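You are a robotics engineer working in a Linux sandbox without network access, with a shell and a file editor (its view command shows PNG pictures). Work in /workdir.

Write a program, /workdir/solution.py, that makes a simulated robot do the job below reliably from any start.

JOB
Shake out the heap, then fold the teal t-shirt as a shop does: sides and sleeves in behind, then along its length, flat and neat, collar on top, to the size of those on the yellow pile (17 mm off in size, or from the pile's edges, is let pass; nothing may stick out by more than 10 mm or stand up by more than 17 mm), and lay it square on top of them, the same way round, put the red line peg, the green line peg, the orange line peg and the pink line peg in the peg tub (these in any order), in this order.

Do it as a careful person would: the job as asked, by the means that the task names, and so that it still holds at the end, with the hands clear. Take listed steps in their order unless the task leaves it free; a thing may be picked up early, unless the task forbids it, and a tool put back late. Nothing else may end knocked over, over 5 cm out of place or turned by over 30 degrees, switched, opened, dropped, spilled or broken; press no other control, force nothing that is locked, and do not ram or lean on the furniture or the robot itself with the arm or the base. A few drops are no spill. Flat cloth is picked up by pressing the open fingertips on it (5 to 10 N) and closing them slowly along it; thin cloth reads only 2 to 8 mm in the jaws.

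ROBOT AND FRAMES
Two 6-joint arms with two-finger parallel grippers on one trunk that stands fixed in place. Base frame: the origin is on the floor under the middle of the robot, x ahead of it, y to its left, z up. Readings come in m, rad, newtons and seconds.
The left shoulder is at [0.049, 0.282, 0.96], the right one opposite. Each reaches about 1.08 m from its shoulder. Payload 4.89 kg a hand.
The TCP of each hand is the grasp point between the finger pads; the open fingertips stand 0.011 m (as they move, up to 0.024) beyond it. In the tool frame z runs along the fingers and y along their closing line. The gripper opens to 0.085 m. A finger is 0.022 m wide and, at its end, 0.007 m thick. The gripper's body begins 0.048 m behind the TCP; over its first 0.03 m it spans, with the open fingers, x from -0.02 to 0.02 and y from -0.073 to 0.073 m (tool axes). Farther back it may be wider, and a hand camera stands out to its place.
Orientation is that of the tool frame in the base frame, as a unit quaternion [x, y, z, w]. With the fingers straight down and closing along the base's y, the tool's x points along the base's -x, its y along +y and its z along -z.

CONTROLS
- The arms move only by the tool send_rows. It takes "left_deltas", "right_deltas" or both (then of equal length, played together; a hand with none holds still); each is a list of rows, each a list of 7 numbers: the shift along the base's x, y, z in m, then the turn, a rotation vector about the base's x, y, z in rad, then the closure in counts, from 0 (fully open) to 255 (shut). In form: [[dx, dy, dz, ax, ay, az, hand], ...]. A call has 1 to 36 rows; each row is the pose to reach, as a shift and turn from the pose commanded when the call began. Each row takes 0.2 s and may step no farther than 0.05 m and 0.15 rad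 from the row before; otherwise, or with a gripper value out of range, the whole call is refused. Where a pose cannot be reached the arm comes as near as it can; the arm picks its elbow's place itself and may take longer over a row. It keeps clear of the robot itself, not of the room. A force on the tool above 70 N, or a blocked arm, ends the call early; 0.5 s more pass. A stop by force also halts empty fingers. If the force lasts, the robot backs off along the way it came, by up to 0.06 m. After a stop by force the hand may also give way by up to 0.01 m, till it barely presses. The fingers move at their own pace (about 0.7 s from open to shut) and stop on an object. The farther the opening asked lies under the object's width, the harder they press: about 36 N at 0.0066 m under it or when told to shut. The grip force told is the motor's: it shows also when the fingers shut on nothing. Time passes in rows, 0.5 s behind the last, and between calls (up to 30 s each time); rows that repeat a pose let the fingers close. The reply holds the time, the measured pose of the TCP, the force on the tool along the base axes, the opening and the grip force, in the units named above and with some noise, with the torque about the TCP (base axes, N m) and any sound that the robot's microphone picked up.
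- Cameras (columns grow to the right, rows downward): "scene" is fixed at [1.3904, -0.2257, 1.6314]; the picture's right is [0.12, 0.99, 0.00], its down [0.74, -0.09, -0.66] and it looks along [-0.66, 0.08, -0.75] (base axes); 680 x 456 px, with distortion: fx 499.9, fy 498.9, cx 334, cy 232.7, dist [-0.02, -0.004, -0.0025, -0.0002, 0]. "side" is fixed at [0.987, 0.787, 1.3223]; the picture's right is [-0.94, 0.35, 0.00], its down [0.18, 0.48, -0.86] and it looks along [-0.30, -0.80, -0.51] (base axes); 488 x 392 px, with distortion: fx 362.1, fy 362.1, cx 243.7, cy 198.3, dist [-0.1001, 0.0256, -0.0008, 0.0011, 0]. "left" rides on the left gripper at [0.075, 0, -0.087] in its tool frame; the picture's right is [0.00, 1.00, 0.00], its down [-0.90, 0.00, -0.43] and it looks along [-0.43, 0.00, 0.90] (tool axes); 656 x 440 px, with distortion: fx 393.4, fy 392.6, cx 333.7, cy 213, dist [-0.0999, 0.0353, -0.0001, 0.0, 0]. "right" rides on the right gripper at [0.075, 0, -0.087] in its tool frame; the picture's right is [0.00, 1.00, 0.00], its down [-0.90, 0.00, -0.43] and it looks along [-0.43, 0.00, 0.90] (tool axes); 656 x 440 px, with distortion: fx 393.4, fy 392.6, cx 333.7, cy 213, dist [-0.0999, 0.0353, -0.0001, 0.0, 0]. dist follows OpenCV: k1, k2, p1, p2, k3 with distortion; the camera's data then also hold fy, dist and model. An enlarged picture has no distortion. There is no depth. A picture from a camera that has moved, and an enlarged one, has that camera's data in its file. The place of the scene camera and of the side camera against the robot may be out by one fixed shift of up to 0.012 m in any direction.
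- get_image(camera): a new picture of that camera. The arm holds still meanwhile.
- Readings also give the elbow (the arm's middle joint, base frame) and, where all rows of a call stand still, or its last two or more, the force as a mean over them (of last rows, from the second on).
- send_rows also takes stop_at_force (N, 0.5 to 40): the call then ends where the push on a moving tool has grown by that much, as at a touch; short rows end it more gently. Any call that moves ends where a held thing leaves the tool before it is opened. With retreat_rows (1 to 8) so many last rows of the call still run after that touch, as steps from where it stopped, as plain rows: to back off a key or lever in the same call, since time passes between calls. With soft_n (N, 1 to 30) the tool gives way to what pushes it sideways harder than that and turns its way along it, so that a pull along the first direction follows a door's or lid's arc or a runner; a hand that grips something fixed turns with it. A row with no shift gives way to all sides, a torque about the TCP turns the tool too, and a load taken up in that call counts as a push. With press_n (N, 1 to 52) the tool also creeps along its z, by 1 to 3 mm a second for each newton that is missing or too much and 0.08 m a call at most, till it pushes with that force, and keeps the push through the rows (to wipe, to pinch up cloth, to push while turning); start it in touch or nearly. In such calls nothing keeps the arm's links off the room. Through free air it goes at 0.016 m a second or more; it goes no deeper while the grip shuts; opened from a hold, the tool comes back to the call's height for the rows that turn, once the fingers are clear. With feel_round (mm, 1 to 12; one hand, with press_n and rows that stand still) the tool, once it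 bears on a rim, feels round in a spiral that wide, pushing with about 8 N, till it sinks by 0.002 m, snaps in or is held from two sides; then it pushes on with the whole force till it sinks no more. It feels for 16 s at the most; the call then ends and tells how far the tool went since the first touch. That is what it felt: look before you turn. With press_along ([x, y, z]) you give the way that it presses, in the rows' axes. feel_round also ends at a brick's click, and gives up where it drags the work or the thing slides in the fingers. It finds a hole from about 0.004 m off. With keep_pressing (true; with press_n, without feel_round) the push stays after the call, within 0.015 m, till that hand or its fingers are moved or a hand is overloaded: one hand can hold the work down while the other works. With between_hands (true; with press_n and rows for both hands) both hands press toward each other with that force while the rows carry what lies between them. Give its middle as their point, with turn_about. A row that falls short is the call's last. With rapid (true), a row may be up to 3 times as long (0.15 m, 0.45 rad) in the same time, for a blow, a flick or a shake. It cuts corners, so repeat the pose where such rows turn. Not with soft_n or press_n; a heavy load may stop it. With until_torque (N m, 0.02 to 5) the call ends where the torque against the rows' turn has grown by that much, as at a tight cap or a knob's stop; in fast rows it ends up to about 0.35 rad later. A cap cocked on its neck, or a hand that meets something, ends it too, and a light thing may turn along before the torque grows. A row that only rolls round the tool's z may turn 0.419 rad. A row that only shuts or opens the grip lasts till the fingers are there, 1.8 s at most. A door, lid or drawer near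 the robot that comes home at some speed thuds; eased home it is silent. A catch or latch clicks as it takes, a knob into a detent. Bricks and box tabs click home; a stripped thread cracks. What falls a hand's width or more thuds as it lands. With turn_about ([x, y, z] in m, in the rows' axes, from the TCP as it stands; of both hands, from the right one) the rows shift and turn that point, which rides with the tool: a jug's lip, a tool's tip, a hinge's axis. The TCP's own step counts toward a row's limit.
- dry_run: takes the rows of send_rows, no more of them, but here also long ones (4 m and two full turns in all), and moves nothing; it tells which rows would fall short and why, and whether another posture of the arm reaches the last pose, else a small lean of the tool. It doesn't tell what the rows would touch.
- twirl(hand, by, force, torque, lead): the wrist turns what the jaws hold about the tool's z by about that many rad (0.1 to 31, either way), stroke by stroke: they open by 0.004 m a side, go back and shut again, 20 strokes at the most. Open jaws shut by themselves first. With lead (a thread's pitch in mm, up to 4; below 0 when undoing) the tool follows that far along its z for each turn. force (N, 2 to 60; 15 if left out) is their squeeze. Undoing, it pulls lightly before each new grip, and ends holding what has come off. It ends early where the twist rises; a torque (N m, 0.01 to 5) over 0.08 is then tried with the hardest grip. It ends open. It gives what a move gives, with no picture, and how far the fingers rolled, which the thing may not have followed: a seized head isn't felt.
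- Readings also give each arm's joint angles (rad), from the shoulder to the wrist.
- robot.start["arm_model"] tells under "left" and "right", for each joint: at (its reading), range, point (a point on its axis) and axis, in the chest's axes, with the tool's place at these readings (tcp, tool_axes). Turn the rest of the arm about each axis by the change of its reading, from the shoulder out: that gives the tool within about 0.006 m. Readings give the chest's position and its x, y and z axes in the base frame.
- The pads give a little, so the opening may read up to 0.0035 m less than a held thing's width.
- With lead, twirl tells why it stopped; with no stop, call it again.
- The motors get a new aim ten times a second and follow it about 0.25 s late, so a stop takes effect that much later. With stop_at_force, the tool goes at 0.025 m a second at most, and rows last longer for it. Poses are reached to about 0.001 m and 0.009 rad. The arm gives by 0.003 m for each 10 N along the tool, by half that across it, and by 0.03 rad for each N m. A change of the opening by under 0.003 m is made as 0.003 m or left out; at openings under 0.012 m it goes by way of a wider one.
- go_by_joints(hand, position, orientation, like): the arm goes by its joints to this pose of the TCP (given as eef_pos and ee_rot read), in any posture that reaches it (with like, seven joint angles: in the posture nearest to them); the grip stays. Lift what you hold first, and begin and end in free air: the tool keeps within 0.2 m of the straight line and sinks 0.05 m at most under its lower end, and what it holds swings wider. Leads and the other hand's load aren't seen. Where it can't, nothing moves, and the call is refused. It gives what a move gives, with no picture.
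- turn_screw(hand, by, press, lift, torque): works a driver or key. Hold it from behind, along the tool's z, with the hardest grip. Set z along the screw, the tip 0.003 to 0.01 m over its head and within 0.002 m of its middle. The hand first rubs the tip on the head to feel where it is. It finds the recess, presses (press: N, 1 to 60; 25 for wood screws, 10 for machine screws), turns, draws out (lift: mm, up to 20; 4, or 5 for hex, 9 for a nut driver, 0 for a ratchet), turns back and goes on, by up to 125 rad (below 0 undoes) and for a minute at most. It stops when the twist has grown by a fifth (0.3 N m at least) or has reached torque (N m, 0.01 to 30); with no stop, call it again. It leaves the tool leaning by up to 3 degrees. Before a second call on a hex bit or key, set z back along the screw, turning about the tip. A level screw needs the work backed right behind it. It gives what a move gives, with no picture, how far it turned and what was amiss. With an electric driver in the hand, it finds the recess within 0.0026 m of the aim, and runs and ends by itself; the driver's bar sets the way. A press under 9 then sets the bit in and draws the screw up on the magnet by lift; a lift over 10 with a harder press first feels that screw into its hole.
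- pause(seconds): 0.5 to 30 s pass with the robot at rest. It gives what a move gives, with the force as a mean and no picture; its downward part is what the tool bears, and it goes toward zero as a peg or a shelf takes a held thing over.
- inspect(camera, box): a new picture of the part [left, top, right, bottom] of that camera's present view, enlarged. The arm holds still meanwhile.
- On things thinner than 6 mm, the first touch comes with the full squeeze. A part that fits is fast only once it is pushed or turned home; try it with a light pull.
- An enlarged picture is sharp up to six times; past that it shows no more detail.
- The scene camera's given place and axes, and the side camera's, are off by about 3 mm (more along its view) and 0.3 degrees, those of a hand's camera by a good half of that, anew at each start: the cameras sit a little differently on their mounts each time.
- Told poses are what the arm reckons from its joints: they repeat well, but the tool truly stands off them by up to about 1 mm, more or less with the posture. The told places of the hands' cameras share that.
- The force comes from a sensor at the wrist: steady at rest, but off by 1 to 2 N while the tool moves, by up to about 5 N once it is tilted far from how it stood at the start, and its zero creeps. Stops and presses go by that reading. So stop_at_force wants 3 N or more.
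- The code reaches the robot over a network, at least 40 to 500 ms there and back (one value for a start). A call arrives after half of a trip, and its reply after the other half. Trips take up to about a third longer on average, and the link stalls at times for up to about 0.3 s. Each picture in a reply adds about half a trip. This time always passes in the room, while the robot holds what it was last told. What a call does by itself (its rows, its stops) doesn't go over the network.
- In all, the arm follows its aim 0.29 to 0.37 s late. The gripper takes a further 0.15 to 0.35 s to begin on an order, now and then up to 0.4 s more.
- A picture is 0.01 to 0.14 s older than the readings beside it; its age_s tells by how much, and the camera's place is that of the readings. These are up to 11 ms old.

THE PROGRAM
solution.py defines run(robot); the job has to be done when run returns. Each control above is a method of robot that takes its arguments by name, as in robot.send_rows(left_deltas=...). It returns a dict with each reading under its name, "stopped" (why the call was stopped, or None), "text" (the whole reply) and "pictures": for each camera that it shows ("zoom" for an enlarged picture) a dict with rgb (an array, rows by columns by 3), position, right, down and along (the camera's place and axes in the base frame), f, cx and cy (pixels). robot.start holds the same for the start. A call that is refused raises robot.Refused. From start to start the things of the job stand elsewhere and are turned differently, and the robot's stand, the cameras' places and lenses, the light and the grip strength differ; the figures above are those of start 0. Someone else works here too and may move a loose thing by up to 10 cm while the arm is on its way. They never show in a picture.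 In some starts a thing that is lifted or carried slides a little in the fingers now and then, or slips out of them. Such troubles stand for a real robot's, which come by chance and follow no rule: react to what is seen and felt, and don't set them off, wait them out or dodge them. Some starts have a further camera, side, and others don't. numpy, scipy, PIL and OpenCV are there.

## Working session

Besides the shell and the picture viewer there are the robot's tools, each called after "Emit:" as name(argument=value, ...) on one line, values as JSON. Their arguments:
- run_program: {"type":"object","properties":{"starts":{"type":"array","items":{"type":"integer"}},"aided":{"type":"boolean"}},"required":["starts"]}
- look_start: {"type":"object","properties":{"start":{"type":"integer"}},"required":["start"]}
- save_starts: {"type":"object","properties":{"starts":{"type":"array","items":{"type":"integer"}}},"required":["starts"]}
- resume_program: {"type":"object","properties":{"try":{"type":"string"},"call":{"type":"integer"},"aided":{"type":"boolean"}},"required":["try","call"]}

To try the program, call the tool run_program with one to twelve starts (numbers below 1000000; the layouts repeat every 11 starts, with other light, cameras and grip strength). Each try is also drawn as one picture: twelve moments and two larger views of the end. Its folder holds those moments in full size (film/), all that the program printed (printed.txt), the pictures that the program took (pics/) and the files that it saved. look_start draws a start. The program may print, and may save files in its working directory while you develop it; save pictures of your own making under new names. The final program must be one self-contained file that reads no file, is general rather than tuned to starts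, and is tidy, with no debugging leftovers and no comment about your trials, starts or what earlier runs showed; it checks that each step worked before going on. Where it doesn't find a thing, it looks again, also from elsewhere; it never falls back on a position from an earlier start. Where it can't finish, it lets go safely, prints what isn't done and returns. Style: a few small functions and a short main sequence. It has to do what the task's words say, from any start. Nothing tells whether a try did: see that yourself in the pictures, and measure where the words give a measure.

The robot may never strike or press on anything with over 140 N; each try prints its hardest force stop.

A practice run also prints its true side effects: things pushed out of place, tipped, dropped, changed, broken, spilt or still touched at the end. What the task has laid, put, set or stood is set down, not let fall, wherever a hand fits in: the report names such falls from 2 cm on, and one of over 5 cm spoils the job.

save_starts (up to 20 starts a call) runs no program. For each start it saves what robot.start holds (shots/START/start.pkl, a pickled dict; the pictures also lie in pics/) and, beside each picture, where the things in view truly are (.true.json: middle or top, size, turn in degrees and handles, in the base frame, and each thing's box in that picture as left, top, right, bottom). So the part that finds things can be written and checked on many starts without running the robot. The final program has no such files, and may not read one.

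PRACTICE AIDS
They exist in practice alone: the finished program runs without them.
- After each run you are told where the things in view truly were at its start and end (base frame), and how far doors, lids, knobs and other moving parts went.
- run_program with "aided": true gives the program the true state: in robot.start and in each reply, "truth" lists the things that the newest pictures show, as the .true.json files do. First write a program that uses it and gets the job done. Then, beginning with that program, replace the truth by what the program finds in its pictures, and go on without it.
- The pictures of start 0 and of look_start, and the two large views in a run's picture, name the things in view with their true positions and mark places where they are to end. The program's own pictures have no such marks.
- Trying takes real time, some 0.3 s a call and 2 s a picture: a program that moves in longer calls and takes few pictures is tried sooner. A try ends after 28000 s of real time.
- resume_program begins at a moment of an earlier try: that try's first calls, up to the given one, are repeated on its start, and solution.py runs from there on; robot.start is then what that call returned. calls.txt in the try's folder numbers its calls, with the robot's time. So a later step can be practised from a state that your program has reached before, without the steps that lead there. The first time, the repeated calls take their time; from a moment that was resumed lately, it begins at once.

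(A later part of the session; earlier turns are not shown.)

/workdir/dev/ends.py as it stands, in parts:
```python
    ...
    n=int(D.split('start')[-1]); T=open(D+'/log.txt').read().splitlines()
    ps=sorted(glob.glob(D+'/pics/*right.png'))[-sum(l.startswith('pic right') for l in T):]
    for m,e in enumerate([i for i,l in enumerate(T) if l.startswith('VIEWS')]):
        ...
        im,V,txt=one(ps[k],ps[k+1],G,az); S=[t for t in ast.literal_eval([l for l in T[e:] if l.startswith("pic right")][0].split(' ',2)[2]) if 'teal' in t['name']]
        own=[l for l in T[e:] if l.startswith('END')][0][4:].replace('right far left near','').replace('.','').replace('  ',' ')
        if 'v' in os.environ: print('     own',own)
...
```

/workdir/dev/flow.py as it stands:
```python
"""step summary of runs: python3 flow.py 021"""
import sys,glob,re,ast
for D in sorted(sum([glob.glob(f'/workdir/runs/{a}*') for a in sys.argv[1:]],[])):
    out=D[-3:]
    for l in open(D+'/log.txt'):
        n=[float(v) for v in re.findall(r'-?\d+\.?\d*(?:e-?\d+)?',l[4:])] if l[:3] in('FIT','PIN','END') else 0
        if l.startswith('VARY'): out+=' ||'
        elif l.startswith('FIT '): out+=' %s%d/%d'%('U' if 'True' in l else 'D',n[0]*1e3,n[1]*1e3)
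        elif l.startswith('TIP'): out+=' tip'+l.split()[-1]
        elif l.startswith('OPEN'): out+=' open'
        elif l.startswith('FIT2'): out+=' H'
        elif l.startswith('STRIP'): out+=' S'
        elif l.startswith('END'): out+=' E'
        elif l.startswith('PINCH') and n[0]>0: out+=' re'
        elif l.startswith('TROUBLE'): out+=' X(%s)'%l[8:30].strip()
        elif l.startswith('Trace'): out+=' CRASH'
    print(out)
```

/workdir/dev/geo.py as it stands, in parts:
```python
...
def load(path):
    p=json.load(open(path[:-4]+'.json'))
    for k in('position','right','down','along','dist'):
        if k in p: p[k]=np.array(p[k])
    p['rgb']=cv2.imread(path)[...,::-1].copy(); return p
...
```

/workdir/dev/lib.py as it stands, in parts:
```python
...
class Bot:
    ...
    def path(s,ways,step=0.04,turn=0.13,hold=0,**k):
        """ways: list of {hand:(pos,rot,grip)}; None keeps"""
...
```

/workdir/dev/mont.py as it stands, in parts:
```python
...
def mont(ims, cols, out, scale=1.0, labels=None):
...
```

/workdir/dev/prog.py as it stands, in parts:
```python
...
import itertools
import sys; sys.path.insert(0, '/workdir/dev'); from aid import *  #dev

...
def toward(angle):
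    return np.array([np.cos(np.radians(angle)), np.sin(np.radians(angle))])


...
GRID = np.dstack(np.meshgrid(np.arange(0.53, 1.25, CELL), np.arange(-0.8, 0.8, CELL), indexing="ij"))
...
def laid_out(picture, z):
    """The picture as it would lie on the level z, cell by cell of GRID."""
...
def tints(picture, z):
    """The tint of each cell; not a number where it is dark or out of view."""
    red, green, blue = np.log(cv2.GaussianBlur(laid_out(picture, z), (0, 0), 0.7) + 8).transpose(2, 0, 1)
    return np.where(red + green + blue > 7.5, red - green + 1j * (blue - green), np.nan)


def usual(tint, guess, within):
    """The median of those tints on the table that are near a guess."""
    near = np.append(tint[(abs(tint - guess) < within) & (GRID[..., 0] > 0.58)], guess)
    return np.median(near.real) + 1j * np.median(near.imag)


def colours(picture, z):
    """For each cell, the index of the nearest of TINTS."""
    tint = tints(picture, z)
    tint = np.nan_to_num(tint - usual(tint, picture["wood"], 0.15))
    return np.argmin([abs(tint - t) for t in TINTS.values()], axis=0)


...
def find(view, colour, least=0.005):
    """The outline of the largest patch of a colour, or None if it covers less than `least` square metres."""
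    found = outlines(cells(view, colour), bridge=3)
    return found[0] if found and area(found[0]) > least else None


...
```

Emit:
run_program(starts=[788,789,790,791,792,793,794,795,796,797,798,799], aided=true)

```text
start 788: the program ran to its end; ended at 367 s after 178 calls; force stops 0; side effects: none; picture: runs/025_start788/film.png
truly, at the start (base frame, m): teal t-shirt middle [1.012, -0.407, 0.772], its own corners (two of the hem, then the upper outer ends) [[1.028, -0.485, 0.741], [1.01, -0.415, 0.741], [1.103, -0.344, 0.741], [0.944, -0.473, 0.741]], the middle of its top edge [1.023, -0.321, 0.745], 21% lying open; red line peg middle [0.814, 0.381, 0.756], turned -156.0 degrees; tub top [0.93, 0.379, 0.752], turned -91.0 degrees; green line peg middle [0.763, 0.222, 0.748], turned -127.0 degrees; orange line peg middle [0.643, 0.384, 0.748], turned -91.0 degrees; pink line peg middle [0.753, 0.342, 0.756], turned -16.0 degrees; folded yellow t-shirt middle [0.72, -0.38, 0.771], turned -84.0 degrees; folded yellow t-shirt middle [0.726, -0.384, 0.75], turned -86.0 degrees; cream laundry board middle [0.855, 0.38, 0.744], turned -91.0 degrees
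truly, at the end (base frame, m): teal t-shirt middle [0.711, -0.379, 0.795], its own corners (two of the hem, then the upper outer ends) [[0.796, -0.339, 0.788], [0.783, -0.389, 0.783], [0.729, -0.369, 0.786], [0.783, -0.392, 0.801]], the middle of its top edge [0.826, -0.391, 0.783], 28% lying open; red line peg middle [0.814, 0.381, 0.756], turned -156.0 degrees; tub top [0.93, 0.379, 0.752], turned -91.0 degrees; green line peg middle [0.738, 0.447, 0.756], turned -85.0 degrees; orange line peg middle [0.643, 0.384, 0.748], turned -91.0 degrees; pink line peg middle [0.753, 0.342, 0.756], turned -16.0 degrees; folded yellow t-shirt middle [0.722, -0.38, 0.771], turned -84.0 degrees; folded yellow t-shirt middle [0.727, -0.385, 0.75], turned -86.0 degrees

start 789: the program ran to its end; ended at 298 s after 150 calls; force stops 0; side effects: none; picture: runs/025_start789/film.png
truly, at the start (base frame, m): teal t-shirt middle [0.993, -0.476, 0.772], its own corners (two of the hem, then the upper outer ends) [[0.992, -0.556, 0.741], [0.989, -0.483, 0.741], [1.095, -0.434, 0.741], [0.912, -0.526, 0.741]], the middle of its top edge [1.021, -0.394, 0.745], 20% lying open; red line peg middle [0.746, 0.395, 0.753], turned 61.0 degrees; tub top [0.905, 0.3, 0.752], turned -90.0 degrees; green line peg middle [0.765, 0.127, 0.748], turned -71.0 degrees; orange line peg middle [0.652, 0.326, 0.748], turned -8.0 degrees; pink line peg middle [0.717, 0.278, 0.756], turned -116.0 degrees; folded yellow t-shirt middle [0.702, -0.345, 0.771], turned -86.0 degrees; folded yellow t-shirt middle [0.709, -0.35, 0.75], turned -88.0 degrees; cream laundry board middle [0.83, 0.3, 0.744], turned -90.0 degrees; peg tub middle [0.905, 0.3, 0.77], turned -90.0 degrees
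truly, at the end (base frame, m): teal t-shirt middle [0.693, -0.345, 0.794], its own corners (two of the hem, then the upper outer ends) [[0.759, -0.331, 0.786], [0.791, -0.355, 0.789], [0.72, -0.334, 0.796], [0.732, -0.382, 0.805]], the middle of its top edge [0.803, -0.346, 0.783], 27% lying open; red line peg middle [0.746, 0.395, 0.753], turned 61.0 degrees; tub top [0.905, 0.3, 0.752], turned -90.0 degrees; green line peg middle [0.604, 0.431, 0.748], turned -85.0 degrees; orange line peg middle [0.652, 0.326, 0.748], turned -8.0 degrees; pink line peg middle [0.717, 0.278, 0.756], turned -116.0 degrees; folded yellow t-shirt middle [0.704, -0.345, 0.771], turned -86.0 degrees; folded yellow t-shirt middle [0.709, -0.35, 0.75], turned -88.0 degrees

start 790: the program ran to its end; ended at 331 s after 155 calls; force stops 0; side effects: none; picture: runs/025_start790/film.png
truly, at the start (base frame, m): teal t-shirt middle [0.951, -0.343, 0.772], its own corners (two of the hem, then the upper outer ends) [[0.97, -0.42, 0.741], [0.949, -0.35, 0.741], [1.04, -0.277, 0.741], [0.885, -0.41, 0.741]], the middle of its top edge [0.959, -0.256, 0.745], 21% lying open; red line peg middle [0.829, 0.361, 0.756], turned 171.0 degrees; tub top [0.93, 0.37, 0.752], turned -85.0 degrees; green line peg middle [0.773, 0.189, 0.748], turned -137.0 degrees; orange line peg middle [0.794, 0.439, 0.756], turned 175.0 degrees; pink line peg middle [0.717, 0.322, 0.756], turned -51.0 degrees; cream laundry board middle [0.855, 0.363, 0.744], turned -85.0 degrees; folded yellow t-shirt middle [0.717, -0.303, 0.771], turned -65.0 degrees; folded yellow t-shirt middle [0.725, -0.306, 0.75], turned -68.0 degrees; peg tub middle [0.93, 0.37, 0.77], turned -85.0 degrees
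truly, at the end (base frame, m): teal t-shirt middle [0.71, -0.307, 0.794], its own corners (two of the hem, then the upper outer ends) [[0.776, -0.243, 0.789], [0.784, -0.281, 0.788], [0.749, -0.295, 0.793], [0.741, -0.333, 0.806]], the middle of its top edge [0.813, -0.263, 0.783], 28% lying open; red line peg middle [0.829, 0.361, 0.756], turned 171.0 degrees; tub top [0.93, 0.37, 0.752], turned -85.0 degrees; green line peg middle [0.601, 0.505, 0.748], turned -93.0 degrees; orange line peg middle [0.794, 0.439, 0.756], turned 175.0 degrees; pink line peg middle [0.717, 0.322, 0.756], turned -51.0 degrees; folded yellow t-shirt middle [0.718, -0.303, 0.771], turned -66.0 degrees; folded yellow t-shirt middle [0.725, -0.306, 0.75], turned -68.0 degrees

start 791: the program ran to its end; ended at 406 s after 190 calls; force stops 0; side effects: none; picture: runs/025_start791/film.png
truly, at the start (base frame, m): teal t-shirt middle [0.968, -0.463, 0.772], its own corners (two of the hem, then the upper outer ends) [[0.984, -0.541, 0.741], [0.966, -0.471, 0.741], [1.059, -0.4, 0.741], [0.9, -0.529, 0.741]], the middle of its top edge [0.979, -0.377, 0.745], 21% lying open; red line peg middle [0.79, 0.29, 0.756], turned -10.0 degrees; tub top [0.905, 0.25, 0.752], turned -90.0 degrees; green line peg middle [0.804, 0.104, 0.748], turned 61.0 degrees; orange line peg middle [0.705, 0.343, 0.753], turned 54.0 degrees; pink line peg middle [0.687, 0.195, 0.756], turned -58.0 degrees; cream laundry board middle [0.83, 0.25, 0.744], turned -90.0 degrees; folded yellow t-shirt middle [0.691, -0.411, 0.771], turned -89.0 degrees; peg tub middle [0.905, 0.25, 0.77], turned -90.0 degrees; folded yellow t-shirt middle [0.697, -0.417, 0.75], turned -91.0 degrees
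truly, at the end (base frame, m): teal t-shirt middle [0.677, -0.405, 0.795], its own corners (two of the hem, then the upper outer ends) [[0.756, -0.392, 0.783], [0.729, -0.43, 0.783], [0.72, -0.383, 0.799], [0.747, -0.433, 0.782]], the middle of its top edge [0.805, -0.418, 0.783], 31% lying open; red line peg middle [0.79, 0.29, 0.756], turned -10.0 degrees; tub top [0.905, 0.25, 0.752], turned -90.0 degrees; green line peg middle [0.601, 0.27, 0.748], turned 94.0 degrees; orange line peg middle [0.705, 0.343, 0.753], turned 54.0 degrees; pink line peg middle [0.687, 0.195, 0.756], turned -58.0 degrees; folded yellow t-shirt middle [0.693, -0.413, 0.771], turned -89.0 degrees; folded yellow t-shirt middle [0.698, -0.417, 0.75], turned -91.0 degrees

start 792: the program ran to its end; ended at 343 s after 160 calls; force stops 0; side effects: none; picture: runs/025_start792/film.png
truly, at the start (base frame, m): teal t-shirt middle [0.958, -0.439, 0.772], its own corners (two of the hem, then the upper outer ends) [[0.941, -0.516, 0.741], [0.953, -0.444, 0.741], [1.066, -0.417, 0.741], [0.87, -0.471, 0.741]], the middle of its top edge [1.002, -0.364, 0.745], 21% lying open; red line peg middle [0.74, 0.374, 0.748], turned 36.0 degrees; tub top [0.905, 0.25, 0.752], turned -90.0 degrees; green line peg middle [0.788, 0.231, 0.756], turned -141.0 degrees; orange line peg middle [0.669, 0.309, 0.753], turned 90.0 degrees; pink line peg middle [0.728, 0.21, 0.756], turned -15.0 degrees; cream laundry board middle [0.83, 0.25, 0.744], turned -90.0 degrees; peg tub middle [0.905, 0.25, 0.77], turned -90.0 degrees; folded yellow t-shirt middle [0.718, -0.517, 0.771], turned -95.0 degrees
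truly, at the end (base frame, m): teal t-shirt middle [0.689, -0.512, 0.794], its own corners (two of the hem, then the upper outer ends) [[0.753, -0.494, 0.785], [0.791, -0.562, 0.786], [0.713, -0.5, 0.792], [0.73, -0.572, 0.799]], the middle of its top edge [0.792, -0.522, 0.783], 26% lying open; red line peg middle [0.74, 0.374, 0.748], turned 36.0 degrees; tub top [0.905, 0.25, 0.752], turned -90.0 degrees; green line peg middle [0.788, 0.231, 0.756], turned -141.0 degrees; orange line peg middle [0.669, 0.309, 0.753], turned 90.0 degrees; pink line peg middle [0.728, 0.21, 0.756], turned -15.0 degrees; folded yellow t-shirt middle [0.707, -0.515, 0.771], turned -97.0 degrees; folded yellow t-shirt middle [0.713, -0.514, 0.75], turned -97.0 degrees

start 793: the program ran to its end; ended at 336 s after 175 calls; force stops 0; side effects: none; picture: runs/025_start793/film.png
truly, at the start (base frame, m): teal t-shirt middle [1.018, -0.317, 0.772], its own corners (two of the hem, then the upper outer ends) [[1.038, -0.394, 0.741], [1.016, -0.324, 0.741], [1.105, -0.249, 0.741], [0.954, -0.386, 0.741]], the middle of its top edge [1.024, -0.23, 0.745], 20% lying open; red line peg middle [0.79, 0.49, 0.756], turned -10.0 degrees; tub top [0.905, 0.45, 0.752], turned -90.0 degrees; green line peg middle [0.744, 0.275, 0.748], turned 145.0 degrees; orange line peg middle [0.727, 0.538, 0.754], turned 42.0 degrees; pink line peg middle [0.728, 0.41, 0.756], turned -15.0 degrees; cream laundry board middle [0.83, 0.45, 0.744], turned -90.0 degrees; folded yellow t-shirt middle [0.746, -0.199, 0.771], turned -87.0 degrees; peg tub middle [0.905, 0.45, 0.77], turned -90.0 degrees; folded yellow t-shirt middle [0.752, -0.204, 0.75], turned -89.0 degrees
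truly, at the end (base frame, m): teal t-shirt middle [0.73, -0.2, 0.795], its own corners (two of the hem, then the upper outer ends) [[0.789, -0.185, 0.786], [0.822, -0.228, 0.788], [0.783, -0.191, 0.789], [0.796, -0.225, 0.792]], the middle of its top edge [0.844, -0.197, 0.783], 29% lying open; red line peg middle [0.79, 0.49, 0.756], turned -10.0 degrees; tub top [0.905, 0.45, 0.752], turned -90.0 degrees; green line peg middle [0.601, 0.467, 0.748], turned 95.0 degrees; orange line peg middle [0.727, 0.538, 0.754], turned 42.0 degrees; pink line peg middle [0.728, 0.41, 0.756], turned -15.0 degrees; folded yellow t-shirt middle [0.746, -0.2, 0.771], turned -87.0 degrees; folded yellow t-shirt middle [0.752, -0.205, 0.75], turned -90.0 degrees

start 794: the program ran to its end; ended at 351 s after 153 calls; force stops 0; side effects: none; picture: runs/025_start794/film.png
truly, at the start (base frame, m): teal t-shirt middle [1.022, -0.39, 0.772], its own corners (two of the hem, then the upper outer ends) [[1.033, -0.468, 0.741], [1.019, -0.397, 0.741], [1.117, -0.333, 0.741], [0.95, -0.45, 0.741]], the middle of its top edge [1.039, -0.304, 0.745], 20% lying open; red line peg middle [0.822, 0.401, 0.756], turned 86.0 degrees; tub top [0.937, 0.379, 0.752], turned -92.0 degrees; green line peg middle [0.758, 0.207, 0.748], turned 7.0 degrees; orange line peg middle [0.647, 0.364, 0.748], turned 156.0 degrees; pink line peg middle [0.759, 0.345, 0.756], turned -17.0 degrees; folded yellow t-shirt middle [0.72, -0.287, 0.771], turned -102.0 degrees; folded yellow t-shirt middle [0.724, -0.293, 0.75], turned -105.0 degrees; cream laundry board middle [0.862, 0.381, 0.744], turned -92.0 degrees
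truly, at the end (base frame, m): teal t-shirt middle [0.77, 0.056, 0.746], its own corners (two of the hem, then the upper outer ends) [[0.791, 0.271, 0.742], [0.587, 0.207, 0.741], [0.579, -0.111, 0.75], [1.029, 0.041, 0.75]], the middle of its top edge [0.837, -0.129, 0.746], 89% lying open; red line peg middle [0.822, 0.401, 0.756], turned 86.0 degrees; tub top [0.937, 0.379, 0.752], turned -92.0 degrees; green line peg middle [0.6, 0.515, 0.748], turned 95.0 degrees; orange line peg middle [0.647, 0.364, 0.748], turned 156.0 degrees; pink line peg middle [0.759, 0.345, 0.756], turned -17.0 degrees

start 795: the program ran to its end; ended at 208 s after 100 calls; force stops 0; side effects: none; picture: runs/025_start795/film.png
truly, at the start (base frame, m): teal t-shirt middle [0.959, -0.361, 0.772], its own corners (two of the hem, then the upper outer ends) [[0.984, -0.437, 0.741], [0.957, -0.369, 0.741], [1.042, -0.289, 0.741], [0.899, -0.434, 0.741]], the middle of its top edge [0.96, -0.275, 0.745], 20% lying open; red line peg middle [0.793, 0.418, 0.756], turned -10.0 degrees; tub top [0.908, 0.378, 0.752], turned -90.0 degrees; green line peg middle [0.798, 0.191, 0.748], turned 156.0 degrees; orange line peg middle [0.734, 0.474, 0.753], turned 23.0 degrees; pink line peg middle [0.722, 0.289, 0.754], turned -2.0 degrees; folded yellow t-shirt middle [0.726, -0.279, 0.771], turned -103.0 degrees; folded yellow t-shirt middle [0.731, -0.286, 0.75], turned -106.0 degrees; cream laundry board middle [0.833, 0.378, 0.744], turned -90.0 degrees
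truly, at the end (base frame, m): teal t-shirt middle [0.771, 0.055, 0.744], its own corners (two of the hem, then the upper outer ends) [[0.854, 0.276, 0.745], [0.589, 0.228, 0.75], [0.577, -0.111, 0.757], [1.031, 0.035, 0.749]], the middle of its top edge [0.832, -0.134, 0.747], 91% lying open; red line peg middle [0.796, 0.411, 0.756], turned -8.0 degrees; tub top [0.912, 0.375, 0.752], turned -88.0 degrees; green line peg middle [0.599, 0.4, 0.748], turned 93.0 degrees; orange line peg middle [0.733, 0.473, 0.752], turned 23.0 degrees; pink line peg middle [0.604, 0.518, 0.748], turned -93.0 degrees

start 796: the program ran to its end; ended at 396 s after 195 calls; force stops 0; side effects: none; picture: runs/025_start796/film.png
truly, at the start (base frame, m): teal t-shirt middle [0.982, -0.281, 0.772], its own corners (two of the hem, then the upper outer ends) [[1.006, -0.357, 0.741], [0.98, -0.289, 0.741], [1.065, -0.209, 0.741], [0.921, -0.354, 0.741]], the middle of its top edge [0.983, -0.195, 0.745], 20% lying open; red line peg middle [0.779, 0.445, 0.756], turned -127.0 degrees; tub top [0.853, 0.556, 0.75], turned 173.0 degrees; green line peg middle [0.795, 0.302, 0.748], turned 169.0 degrees; orange line peg middle [0.676, 0.499, 0.753], turned 161.0 degrees; pink line peg middle [0.698, 0.407, 0.756], turned 13.0 degrees; folded yellow t-shirt middle [0.7, -0.21, 0.771], turned -86.0 degrees; folded yellow t-shirt middle [0.707, -0.215, 0.75], turned -89.0 degrees; cream laundry board middle [0.83, 0.45, 0.744], turned -90.0 degrees; peg tub middle [0.853, 0.558, 0.768], turned 173.0 degrees
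truly, at the end (base frame, m): teal t-shirt middle [0.78, 0.09, 0.749], its own corners (two of the hem, then the upper outer ends) [[0.799, 0.028, 0.741], [0.94, -0.051, 0.742], [0.621, -0.084, 0.75], [0.797, 0.333, 0.761]], the middle of its top edge [0.644, 0.169, 0.742], 65% lying open; red line peg middle [0.779, 0.445, 0.756], turned -127.0 degrees; tub top [0.853, 0.556, 0.75], turned 173.0 degrees; green line peg middle [0.598, 0.573, 0.748], turned 86.0 degrees; orange line peg middle [0.676, 0.499, 0.753], turned 161.0 degrees; pink line peg middle [0.698, 0.407, 0.756], turned 13.0 degrees
FAIL SystemError('enough looks')

start 797: the program ran to its end; ended at 188 s after 101 calls; force stops 0; side effects: none; picture: runs/025_start797/film.png
truly, at the start (base frame, m): teal t-shirt middle [0.988, -0.285, 0.772], its own corners (two of the hem, then the upper outer ends) [[0.991, -0.364, 0.741], [0.984, -0.292, 0.741], [1.087, -0.237, 0.741], [0.91, -0.339, 0.741]], the middle of its top edge [1.011, -0.201, 0.745], 21% lying open; red line peg middle [0.743, 0.583, 0.748], turned 4.0 degrees; tub top [0.862, 0.557, 0.75], turned -92.0 degrees; green line peg middle [0.79, 0.41, 0.756], turned 10.0 degrees; orange line peg middle [0.693, 0.575, 0.748], turned -176.0 degrees; pink line peg middle [0.707, 0.431, 0.756], turned -145.0 degrees; folded yellow t-shirt middle [0.699, -0.179, 0.771], turned -96.0 degrees; folded yellow t-shirt middle [0.704, -0.186, 0.75], turned -99.0 degrees
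truly, at the end (base frame, m): teal t-shirt middle [0.773, 0.162, 0.744], its own corners (two of the hem, then the upper outer ends) [[0.802, 0.333, 0.742], [0.567, 0.307, 0.742], [0.578, -0.011, 0.749], [1.038, 0.133, 0.753]], the middle of its top edge [0.834, -0.022, 0.742], 91% lying open; red line peg middle [0.743, 0.583, 0.748], turned 4.0 degrees; tub top [0.863, 0.556, 0.75], turned -92.0 degrees; green line peg middle [0.595, 0.499, 0.748], turned 94.0 degrees; orange line peg middle [0.693, 0.575, 0.748], turned -176.0 degrees; pink line peg middle [0.602, 0.613, 0.748], turned -93.0 degrees

start 798: the program ran to its end; ended at 220 s after 90 calls; force stops 0; side effects: none; picture: runs/025_start798/film.png
truly, at the start (base frame, m): teal t-shirt middle [0.965, -0.367, 0.772], its own corners (two of the hem, then the upper outer ends) [[0.995, -0.441, 0.741], [0.964, -0.375, 0.741], [1.043, -0.289, 0.741], [0.91, -0.444, 0.741]], the middle of its top edge [0.96, -0.281, 0.745], 20% lying open; red line peg middle [0.857, 0.489, 0.748], turned 74.0 degrees; tub top [0.905, 0.35, 0.752], turned -90.0 degrees; green line peg middle [0.807, 0.325, 0.756], turned 175.0 degrees; orange line peg middle [0.743, 0.479, 0.748], turned 9.0 degrees; pink line peg middle [0.707, 0.3, 0.756], turned 1.0 degrees; cream laundry board middle [0.83, 0.35, 0.744], turned -90.0 degrees; peg tub middle [0.905, 0.35, 0.77], turned -90.0 degrees
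truly, at the end (base frame, m): teal t-shirt middle [0.767, 0.004, 0.744], its own corners (two of the hem, then the upper outer ends) [[0.782, 0.193, 0.742], [0.569, 0.154, 0.742], [0.582, -0.172, 0.748], [1.037, -0.014, 0.742]], the middle of its top edge [0.836, -0.178, 0.742], 92% lying open; red line peg middle [0.857, 0.489, 0.748], turned 74.0 degrees; tub top [0.905, 0.35, 0.752], turned -90.0 degrees; green line peg middle [0.807, 0.325, 0.756], turned 175.0 degrees; orange line peg middle [0.743, 0.479, 0.748], turned 9.0 degrees; pink line peg middle [0.707, 0.3, 0.756], turned 1.0 degrees

start 799: the program ran to its end; ended at 202 s after 99 calls; force stops 0; side effects: none; picture: runs/025_start799/film.png
truly, at the start (base frame, m): teal t-shirt middle [1.012, -0.407, 0.772], its own corners (two of the hem, then the upper outer ends) [[1.028, -0.485, 0.741], [1.01, -0.415, 0.741], [1.103, -0.344, 0.741], [0.944, -0.473, 0.741]], the middle of its top edge [1.023, -0.321, 0.745], 21% lying open; red line peg middle [0.814, 0.381, 0.756], turned -156.0 degrees; tub top [0.93, 0.379, 0.752], turned -91.0 degrees; green line peg middle [0.763, 0.222, 0.748], turned -127.0 degrees; orange line peg middle [0.643, 0.384, 0.748], turned -91.0 degrees; pink line peg middle [0.753, 0.342, 0.756], turned -16.0 degrees; folded yellow t-shirt middle [0.72, -0.38, 0.771], turned -84.0 degrees; folded yellow t-shirt middle [0.726, -0.384, 0.75], turned -86.0 degrees
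truly, at the end (base frame, m): teal t-shirt middle [0.831, -0.111, 0.76], its own corners (two of the hem, then the upper outer ends) [[1.001, -0.067, 0.743], [0.792, -0.102, 0.741], [0.691, -0.159, 0.741], [1.014, -0.112, 0.757]], the middle of its top edge [0.763, -0.152, 0.743], 26% lying open; red line peg middle [0.814, 0.381, 0.756], turned -156.0 degrees; tub top [0.93, 0.379, 0.752], turned -91.0 degrees; green line peg middle [0.735, 0.447, 0.756], turned -86.0 degrees; orange line peg middle [0.643, 0.384, 0.748], turned -91.0 degrees; pink line peg middle [0.753, 0.342, 0.756], turned -16.0 degrees; folded yellow t-shirt middle [0.72, -0.38, 0.771], turned -84.0 degrees; folded yellow t-shirt middle [0.726, -0.384, 0.75], turned -86.0 degrees; cream laundry board middle [0.855, 0.38, 0.744], turned -91.0 degrees; peg tub middle [0.93, 0.379, 0.77], turned -91.0 degrees
Folding: stopped in row 5 (left hand): the held thing left the tool; the commanded pose is now the measured one
```

```bash
cd /workdir; sed -i "s/out+=' tip'+l.split()\[-1\]/out+=' tip-'+l.split()[-1]/" dev/flow.py; python3 dev/flow.py 025 | cut -c1-200; rm -f v/a.png; python3 dev/ends.py 025_start78 025_start79[0-3] | cut -c1-150; cp v/a.png v/b.png; RES=0.0035 python3 dev/surv.py FIT all 10 '025_start79[4-9]' '025_start788' '025_start79[13]'
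```

```text
788 || D23/16 tip-f U7/2 U5/3 tip-s U8/2 U5/3 H S E E E E
789 || D23/15 tip-f U9/4 U5/2 H S E E E E
790 || D23/16 tip-f U9/4 U5/2 H S E E E E
791 || D24/16 tip-f U10/5 U5/4 tip-s U9/4 U4/3 H S E E E E
792 || D23/16 tip-f U7/2 U9/3 tip-s U10/2 U5/3 H S E E E
793 || D23/16 tip-f U8/3 U4/3 tip-s U10/3 U3/2 H S E E E E
794 || D23/16 tip-s U15/10 tip-c D10/4 U14/8 tip-f D10/3 U10/7 tip-s U10/3 U3/3
795 || D24/16 tip-s U14/12 tip-s U6/2 U4/3
796 || D23/16 tip-s U19/10 tip-c D17/7 tip-f D19/7 tip-c D18/9 tip-f D15/10 tip-c D16/11 tip-f D15/11 CRASH
797 || D23/16 tip-s U12/10 tip-s U7/2 U5/2
798 || D23/16 tip-s D21/11 tip-c D17/11 tip-f U5/2 U5/3
799 || D23/16 tip-s U20/13 tip-c D10/3 U8/4 re re X(stopped in row 5 (left)
788.0 181x228 far+2 near-3 left-0 right-8 w[174 174 172 180] h[29 36 41] top 41 strip 172 173 172 175 179 Y 76 72
788.1 186x228 far+3 near-4 left+1 right-4 w[175 178 180 182] h[23 29 33] top 35 strip 172 173 172 175 179 Y 76 72
788.2 186x230 far+7 near-5 left+1 right-4 w[175 178 180 182] h[23 29 32] top 35 strip 172 173 172 175 179 Y 76 72
788.3 186x228 far+3 near-4 left+1 right-4 w[175 178 180 181] h[21 27 30] top 34 strip 172 173 172 175 179 Y 76 72
789.0 180x224 far-1 near-4 left-7 right-2 w[174 178 174 166] h[33 44 62] top 46 strip 174 172 168 176 179 Y 81 84
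789.1 184x230 far+3 near-2 left-5 right-0 w[176 181 176 174] h[27 33 36] top 34 strip 174 172 168 176 179 Y 81 84
789.2 185x230 far+3 near-2 left-4 right-0 w[176 181 179 175] h[27 33 36] top 33 strip 174 172 168 176 179 Y 81 84
789.3 186x230 far+4 near-3 left-3 right-0 w[178 181 179 174] h[26 32 33] top 32 strip 174 172 168 176 179 Y 81 84
790.0 180x224 far-3 near-2 left-10 right+1 w[178 172 169 164] h[29 41 45] top 45 strip 171 172 172 174 178 Y 72 8
790.1 180x229 far+3 near-3 left-9 right-0 w[179 175 173 168] h[24 32 36] top 37 strip 171 172 172 174 178 Y 72 8
790.2 182x228 far+3 near-4 left-4 right-3 w[181 179 176 173] h[23 32 35] top 36 strip 171 172 172 174 178 Y 72 8
790.3 184x228 far+3 near-4 left-4 right-2 w[181 178 176 172] h[21 30 33] top 36 strip 171 172 172 174 178 Y 72 8
791.0 198x236 far+2 near+5 left+15 right-6 w[182 174 190 191] h[29 39 41] top 45 strip 180 171 168 182 183 Y 99 79
791.1 198x235 far-3 near+9 left+15 right-6 w[176 180 196 197] h[23 30 33] top 37 strip 180 171 168 182 183 Y 99 79
791.2 200x239 far+3 near+7 left+11 right+1 w[179 179 194 200] h[21 32 35] top 38 strip 180 171 168 182 183 Y 99 79
791.3 199x241 far+6 near+7 left+6 right+4 w[180 179 191 198] h[21 30 35] top 39 strip 180 171 168 182 183 Y 99 79
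792.0 176x224 far-8 near+3 left-7 right-5 w[175 174 174 166] h[29 44 47] top 49 strip 176 175 175 177 178 Y 88 68
792.1 180x226 far-6 near+3 left-4 right-5 w[176 179 179 172] h[26 29 36] top 39 strip 176 175 175 177 178 Y 88 68
792.2 181x228 far-4 near+3 left-3 right-5 w[178 179 180 173] h[24 29 32] top 36 strip 176 175 175 177 178 Y 88 68
793.0 193x227 far-10 near+8 left+6 right-2 w[164 176 190 193] h[26 32 33] top 43 strip 163 161 167 170 175 Y 76 64
793.1 196x229 far-10 near+10 left+7 right-0 w[167 179 192 194] h[20 23 26] top 31 strip 163 161 167 170 175 Y 76 64
793.2 192x229 far-9 near+9 left+3 right-0 w[166 178 184 192] h[20 27 30] top 36 strip 163 161 167 170 175 Y 76 64
793.3 192x229 far-9 near+9 left+1 right+2 w[167 176 181 191] h[21 27 32] top 36 strip 163 161 167 170 175 Y 76 64
```

View /workdir/v/b.png

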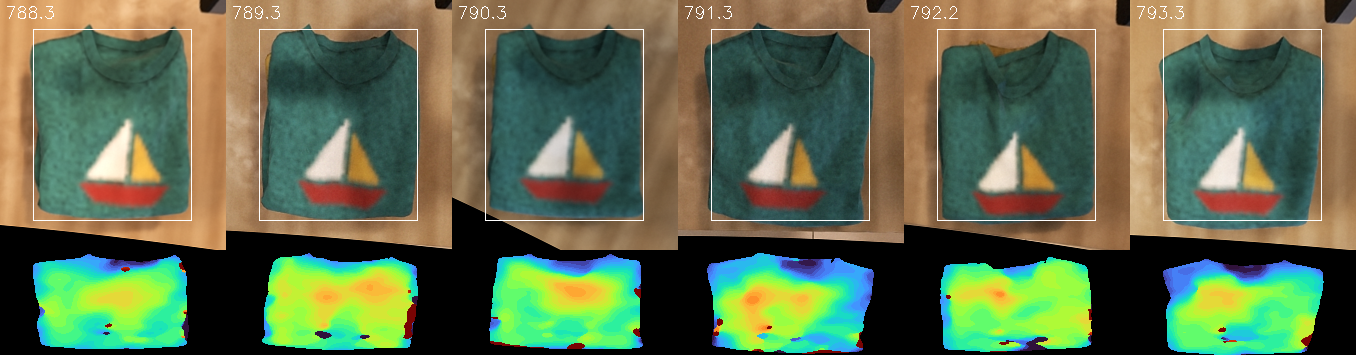

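View /workdir/v/a.png

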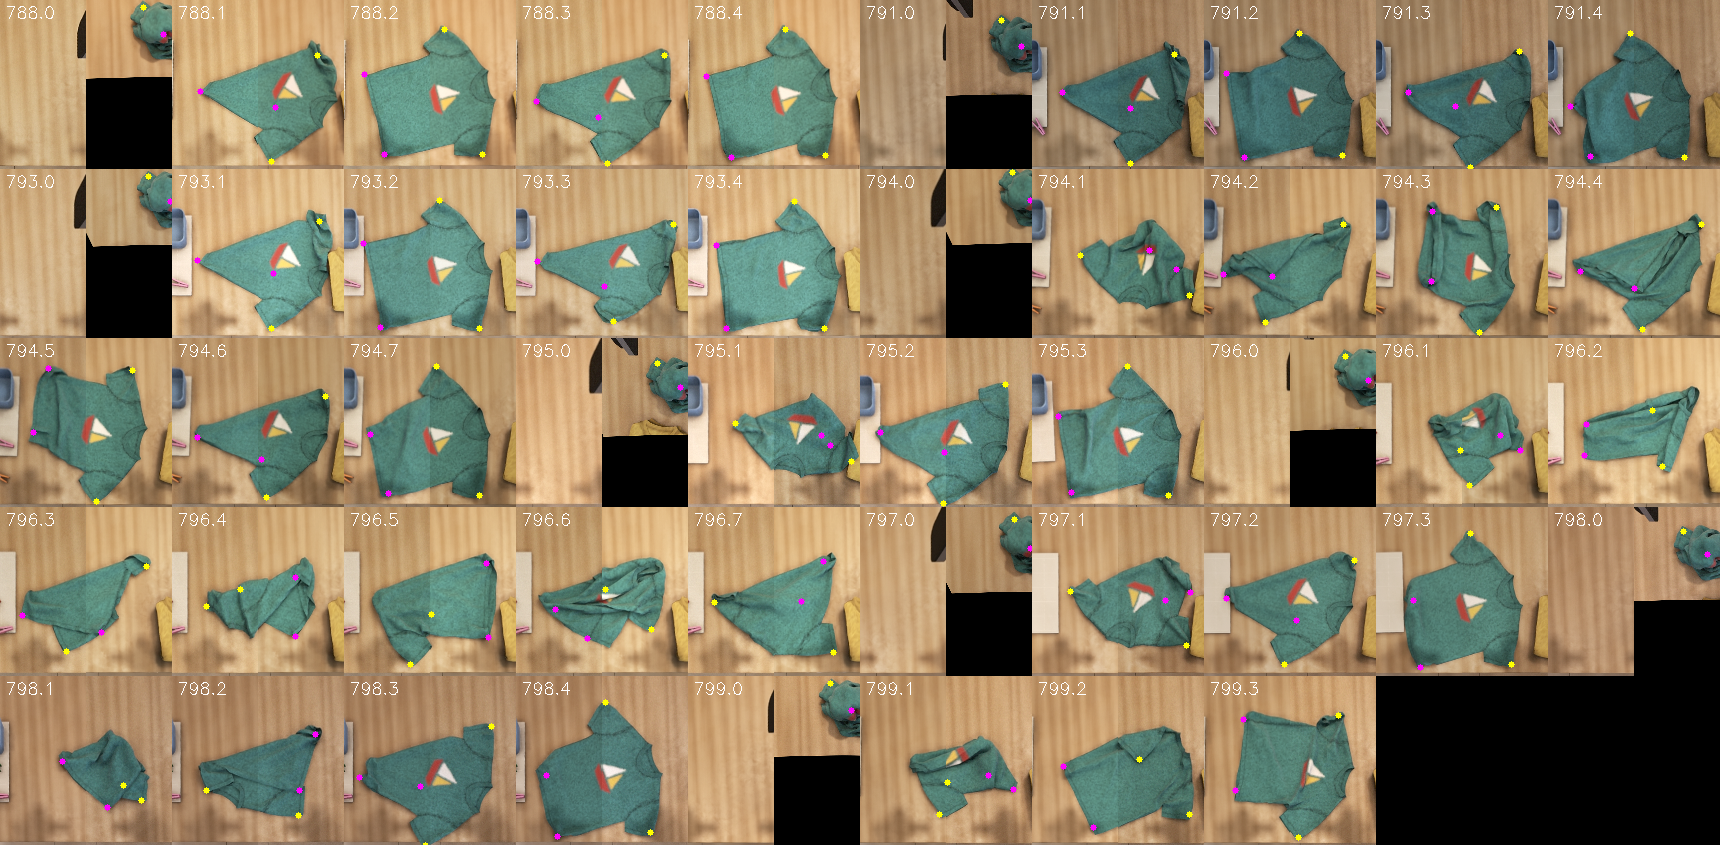

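```bash
cd /workdir; python3 dev/ends.py 022 023 024 025 > /tmp/t/ends_all.txt; python3 - <<'E'
import re,collections
R=collections.defaultdict(list)
for l in open('/tmp/t/ends_all.txt'):
    m=re.match(r'(\d+)\.(\d) (\d+)x(\d+).*w\[(.*?)\] h\[(.*?)\] top (\d+)',l)
    if m: R[int(m[1])].append((int(m[3]),round(sum(map(int,m[5].split()))/4),int(m[6].split()[-1]),int(m[7])))
for n,v in R.items(): print(n,'meanw',v[1][1] if len(v)>1 else None,'top',[x[3] for x in v],'h98',[x[2] for x in v])
E
for d in runs/025_start78* runs/025_start79[0-3]; do echo $d $(grep -E '^(END|STROKE)' $d/log.txt | sed -E 's/right far left near//; s/END//; s/\.//g; s/bare.*//; s/STROKE.*/s/' | tr -s ' ' | tr '\n' '|'); done
```

```text
752 meanw 178 top [41, 31] h98 [41, 30]
753 meanw 178 top [39, 33, 33] h98 [38, 32, 32]
754 meanw 170 top [47, 39] h98 [48, 35]
755 meanw 180 top [42, 42, 42] h98 [38, 32, 30]
756 meanw 175 top [47, 39] h98 [45, 32]
757 meanw 175 top [42, 32] h98 [42, 35]
758 meanw 168 top [53, 37] h98 [53, 39]
759 meanw 181 top [46, 41, 41] h98 [42, 32, 32]
760 meanw 161 top [47, 35] h98 [44, 33]
761 meanw 182 top [36, 32, 32] h98 [33, 26, 26]
762 meanw 173 top [41, 34] h98 [39, 30]
763 meanw 182 top [42, 37, 37] h98 [44, 36, 36]
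765 meanw 189 top [42, 34, 31, 31] h98 [42, 27, 32, 29]
766 meanw 168 top [42, 32, 32, 31] h98 [42, 33, 33, 30]
767 meanw 195 top [36, 29, 28, 26] h98 [30, 23, 21, 20]
768 meanw 170 top [60, 45, 42, 41] h98 [59, 45, 44, 41]
770 meanw 188 top [50, 33, 33, 30] h98 [45, 30, 29, 26]
772 meanw 166 top [50, 40, 40, 36] h98 [45, 35, 35, 32]
773 meanw 183 top [41, 31] h98 [39, 30]
774 meanw 177 top [44, 35, 34, 33] h98 [44, 35, 33, 32]
775 meanw 186 top [38, 32] h98 [51, 51]
776 meanw 185 top [41, 33, 34, 34, 34] h98 [36, 27, 29, 29, 29]
777 meanw 186 top [43, 32, 33, 33, 32] h98 [44, 32, 33, 33, 32]
778 meanw 194 top [52, 34, 34, 34, 32] h98 [50, 35, 35, 33, 32]
779 meanw 186 top [41, 31, 32, 32, 32] h98 [39, 30, 30, 30, 32]
781 meanw 192 top [39, 30, 34, 32, 33] h98 [36, 29, 33, 30, 30]
782 meanw 182 top [39, 30, 29] h98 [50, 62, 26]
783 meanw 182 top [45, 34, 33, 32, 32] h98 [47, 38, 36, 35, 35]
784 meanw 201 top [41, 33, 38, 33, 37] h98 [39, 29, 36, 32, 35]
785 meanw 182 top [41, 31] h98 [39, 29]
786 meanw 183 top [41, 31, 34, 34] h98 [42, 30, 33, 32]
787 meanw 186 top [37, 30, 31, 31, 32] h98 [36, 27, 30, 30, 30]
788 meanw 179 top [41, 35, 35, 34] h98 [41, 33, 32, 30]
789 meanw 177 top [46, 34, 33, 32] h98 [62, 36, 36, 33]
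790 meanw 174 top [45, 37, 36, 36] h98 [45, 36, 35, 33]
791 meanw 187 top [45, 37, 38, 39] h98 [41, 33, 35, 35]
792 meanw 176 top [49, 39, 36] h98 [47, 36, 32]
793 meanw 183 top [43, 31, 36, 36] h98 [33, 26, 30, 32]
runs/025_start788 [184 230] [-5 3 -0 -2] top 40 | [189 229] [-1 3 2 -3] top 34 | [189 232] [-1 7 2 -4] top 32 |s| [190 228] [-2 2 2 -3] top 30 |
runs/025_start789 [179 224] [-2 -2 -8 -3] top 48 | [183 229] [-1 0 -5 -1] top 36 | [182 228] [-2 0 -5 -1] top 36 | [184 228] [-1 0 -3 -1] top 34 |
runs/025_start790 [181 225] [ 2 -1 -9 -2] top 46 | [182 230] [ 2 5 -9 -4] top 36 |s|s| [185 226] [-1 2 -4 -5] top 36 | [185 228] [-0 4 -4 -5] top 34 |
runs/025_start791 [200 236] [-4 3 15 4] top 40 | [202 234] [-4 -1 17 6] top 34 |s|s| [204 236] [ 2 3 13 4] top 34 |s| [202 240] [6 7 7 4] top 34 |
runs/025_start792 [178 226] [-5 -7 -7 3] top 46 | [183 227] [-5 -5 -1 3] top 36 | [183 227] [-5 -5 -1 3] top 32 |
runs/025_start793 [198 228] [ 1 -4 9 2] top 34 | [202 229] [ 2 -4 11 4] top 26 |s| [198 227] [ 2 -4 7 2] top 30 |s| [196 228] [ 4 -4 3 3] top 32 |
```

```bash
cd /workdir; python3 - <<'E'
import sys,glob,re,ast,numpy as np
for D in sorted(glob.glob('runs/02[345]_*')):
    T=open(D+'/log.txt').read().splitlines(); n=int(D.split('start')[-1])
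    idx=[i for i,l in enumerate(T) if l.startswith('PILE')]
    if len(idx)<2: continue
    i=idx[-1]; v=[float(x) for x in re.findall(r'-?\d+\.?\d*(?:e-?\d+)?',T[i])]
    Y=[t for t in ast.literal_eval([l for l in T[:i] if l.startswith('pic right')][-1].split(' ',2)[2]) if 'yellow' in t['name']]
    Y.sort(key=lambda t:-t['centre'][2]); y=Y[0]
    E=[t for t in ast.literal_eval([l for l in T if l.startswith('pic right')][-1].split(' ',2)[2]) if 'yellow' in t['name']]; E.sort(key=lambda t:-t['centre'][2])
    print(n,n%11,np.round((np.array(v[:2])-y['centre'][:2])*1e3,1),round(v[2]-y['yaw']-90,1),np.round(np.array(v[3:5])*1e3),'moved',E and np.round((np.array(E[0]['centre'][:2])-y['centre'][:2])*1e3))
E
```

```text
765 6 [-1.3  1.9] -2.2 [184. 220.] moved [1. 0.]
766 7 [-3.   2.7] -1.4 [184. 221.] moved [2. 0.]
767 8 [-3.8 -1.3] -1.1 [182. 216.] moved [0. 1.]
768 9 [1.  0.4] -2.0 [185. 220.] moved [ 2. -1.]
770 0 [ 1.4 -0.5] -0.9 [183. 219.] moved [2. 0.]
772 2 [-0.6  1.5] -1.4 [182. 218.] moved [2. 0.]
773 3 [-0.9 -0.4] -2.0 [183. 218.] moved [2. 0.]
774 4 [-0.6  2.9] -2.6 [184. 219.] moved [2. 0.]
775 5 [-3.4  1.1] -0.8 [182. 218.] moved [0. 0.]
776 6 [1.1 0.2] -1.2 [182. 217.] moved [ 1. -2.]
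777 7 [-1.2 -0.4] 0.3 [183. 221.] moved [1. 0.]
778 8 [0.2 2.6] -1.3 [183. 220.] moved [2. 0.]
779 9 [-4.8 -1.7] -1.3 [184. 220.] moved [ 1. -1.]
781 0 [1.2 0.8] -1.6 [183. 220.] moved [1. 0.]
782 1 [-2.5 -1.7] 0.5 [182. 216.] moved [0. 0.]
783 2 [-0.3  0.9] -1.4 [185. 221.] moved [ 2. -1.]
784 3 [-1.2  1.7] -1.3 [184. 217.] moved [ 1. -1.]
785 4 [-0.6  4.1] -2.3 [184. 220.] moved [0. 0.]
786 5 [-1.9 -1.8] -0.3 [183. 219.] moved [0. 2.]
787 6 [-1.1  0.6] -1.2 [183. 221.] moved [0. 0.]
788 7 [0.4 1.7] -0.7 [184. 220.] moved [2. 0.]
789 8 [ 1.1 -0.5] -1.3 [185. 222.] moved [2. 0.]
790 9 [-0.1 -0.3] -1.3 [184. 220.] moved [1. 0.]
791 10 [-2.  2.] -1.0 [182. 218.] moved [ 2. -2.]
792 0 [-2.7 -0.4] -2.6 [185. 220.] moved [2. 0.]
793 1 [-6.3  0.6] -0.6 [180. 213.] moved [ 0. -1.]
```

```bash
cd /workdir; cat > /tmp/t/pl.py <<'E'
import sys,glob,re,ast,numpy as np,cv2; sys.path.insert(0,'/workdir/dev')
from geo import *; from mont import *; import prog as P
A=[];L=[]
for n in sys.argv[1:]:
    D=glob.glob(f'/workdir/runs/*_start{n}')[0]; T=open(D+'/log.txt').read().splitlines()
    i=[i for i,l in enumerate(T) if l.startswith('PILE')][-1]; k=sum(l.startswith('pic right') for l in T[:i]); N=sum(l.startswith('pic right') for l in T)
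    ps=sorted(glob.glob(D+'/pics/*right.png'))[-N:]; p=load(ps[k-2]); p['wood']=P.usual(P.tints(load(ps[0]),P.TABLE),P.WOOD,0.7)
    Y=sorted([t for t in ast.literal_eval([l for l in T[:i] if l.startswith('pic right')][-1].split(' ',2)[2]) if 'yellow' in t['name']],key=lambda t:-t['centre'][2])[0]
    z=P.PILE_TOP-0.006; o=P.find(P.colours(p,z),'yellow'); im=np.uint8(P.laid_out(p,z)); c=np.int32((np.array(Y['centre'][:2])-P.GRID[0,0])/P.CELL)
    t=P.tints(p,z); t=t-P.usual(t,p['wood'],0.15); V=cv2.applyColorMap(np.uint8(np.clip(np.nan_to_num(-t.imag)/0.5,0,1)*255),cv2.COLORMAP_TURBO)[...,::-1]
    out=[]
    for I in(im,V):
        I=cv2.resize(np.ascontiguousarray(I),None,fx=2,fy=2); px=lambda q:np.int32(((q-P.GRID[0,0])/P.CELL*2+0.5)[:,::-1].round())
        cv2.polylines(I,[px(o)],True,(255,0,0),1); a=Y['yaw']+90; R=np.array([Y['centre'][:2]+P.toward(a)*0.1145*u+P.toward(a+90)*0.0945*v for u,v in((1,1),(1,-1),(-1,-1),(-1,1))]); cv2.polylines(I,[px(R)],True,(255,255,255),1)
        out.append(I[max(0,2*c[0]-150):2*c[0]+150,2*c[1]-135:2*c[1]+135][::-1,::-1])
    A.append(np.vstack(out)); L.append(n)
mont(A,6,'/workdir/v/a.png',1,L)
E
rm -f v/a.png; python3 /tmp/t/pl.py 793 767 779 776 789 785
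```

```text
(no output)
```

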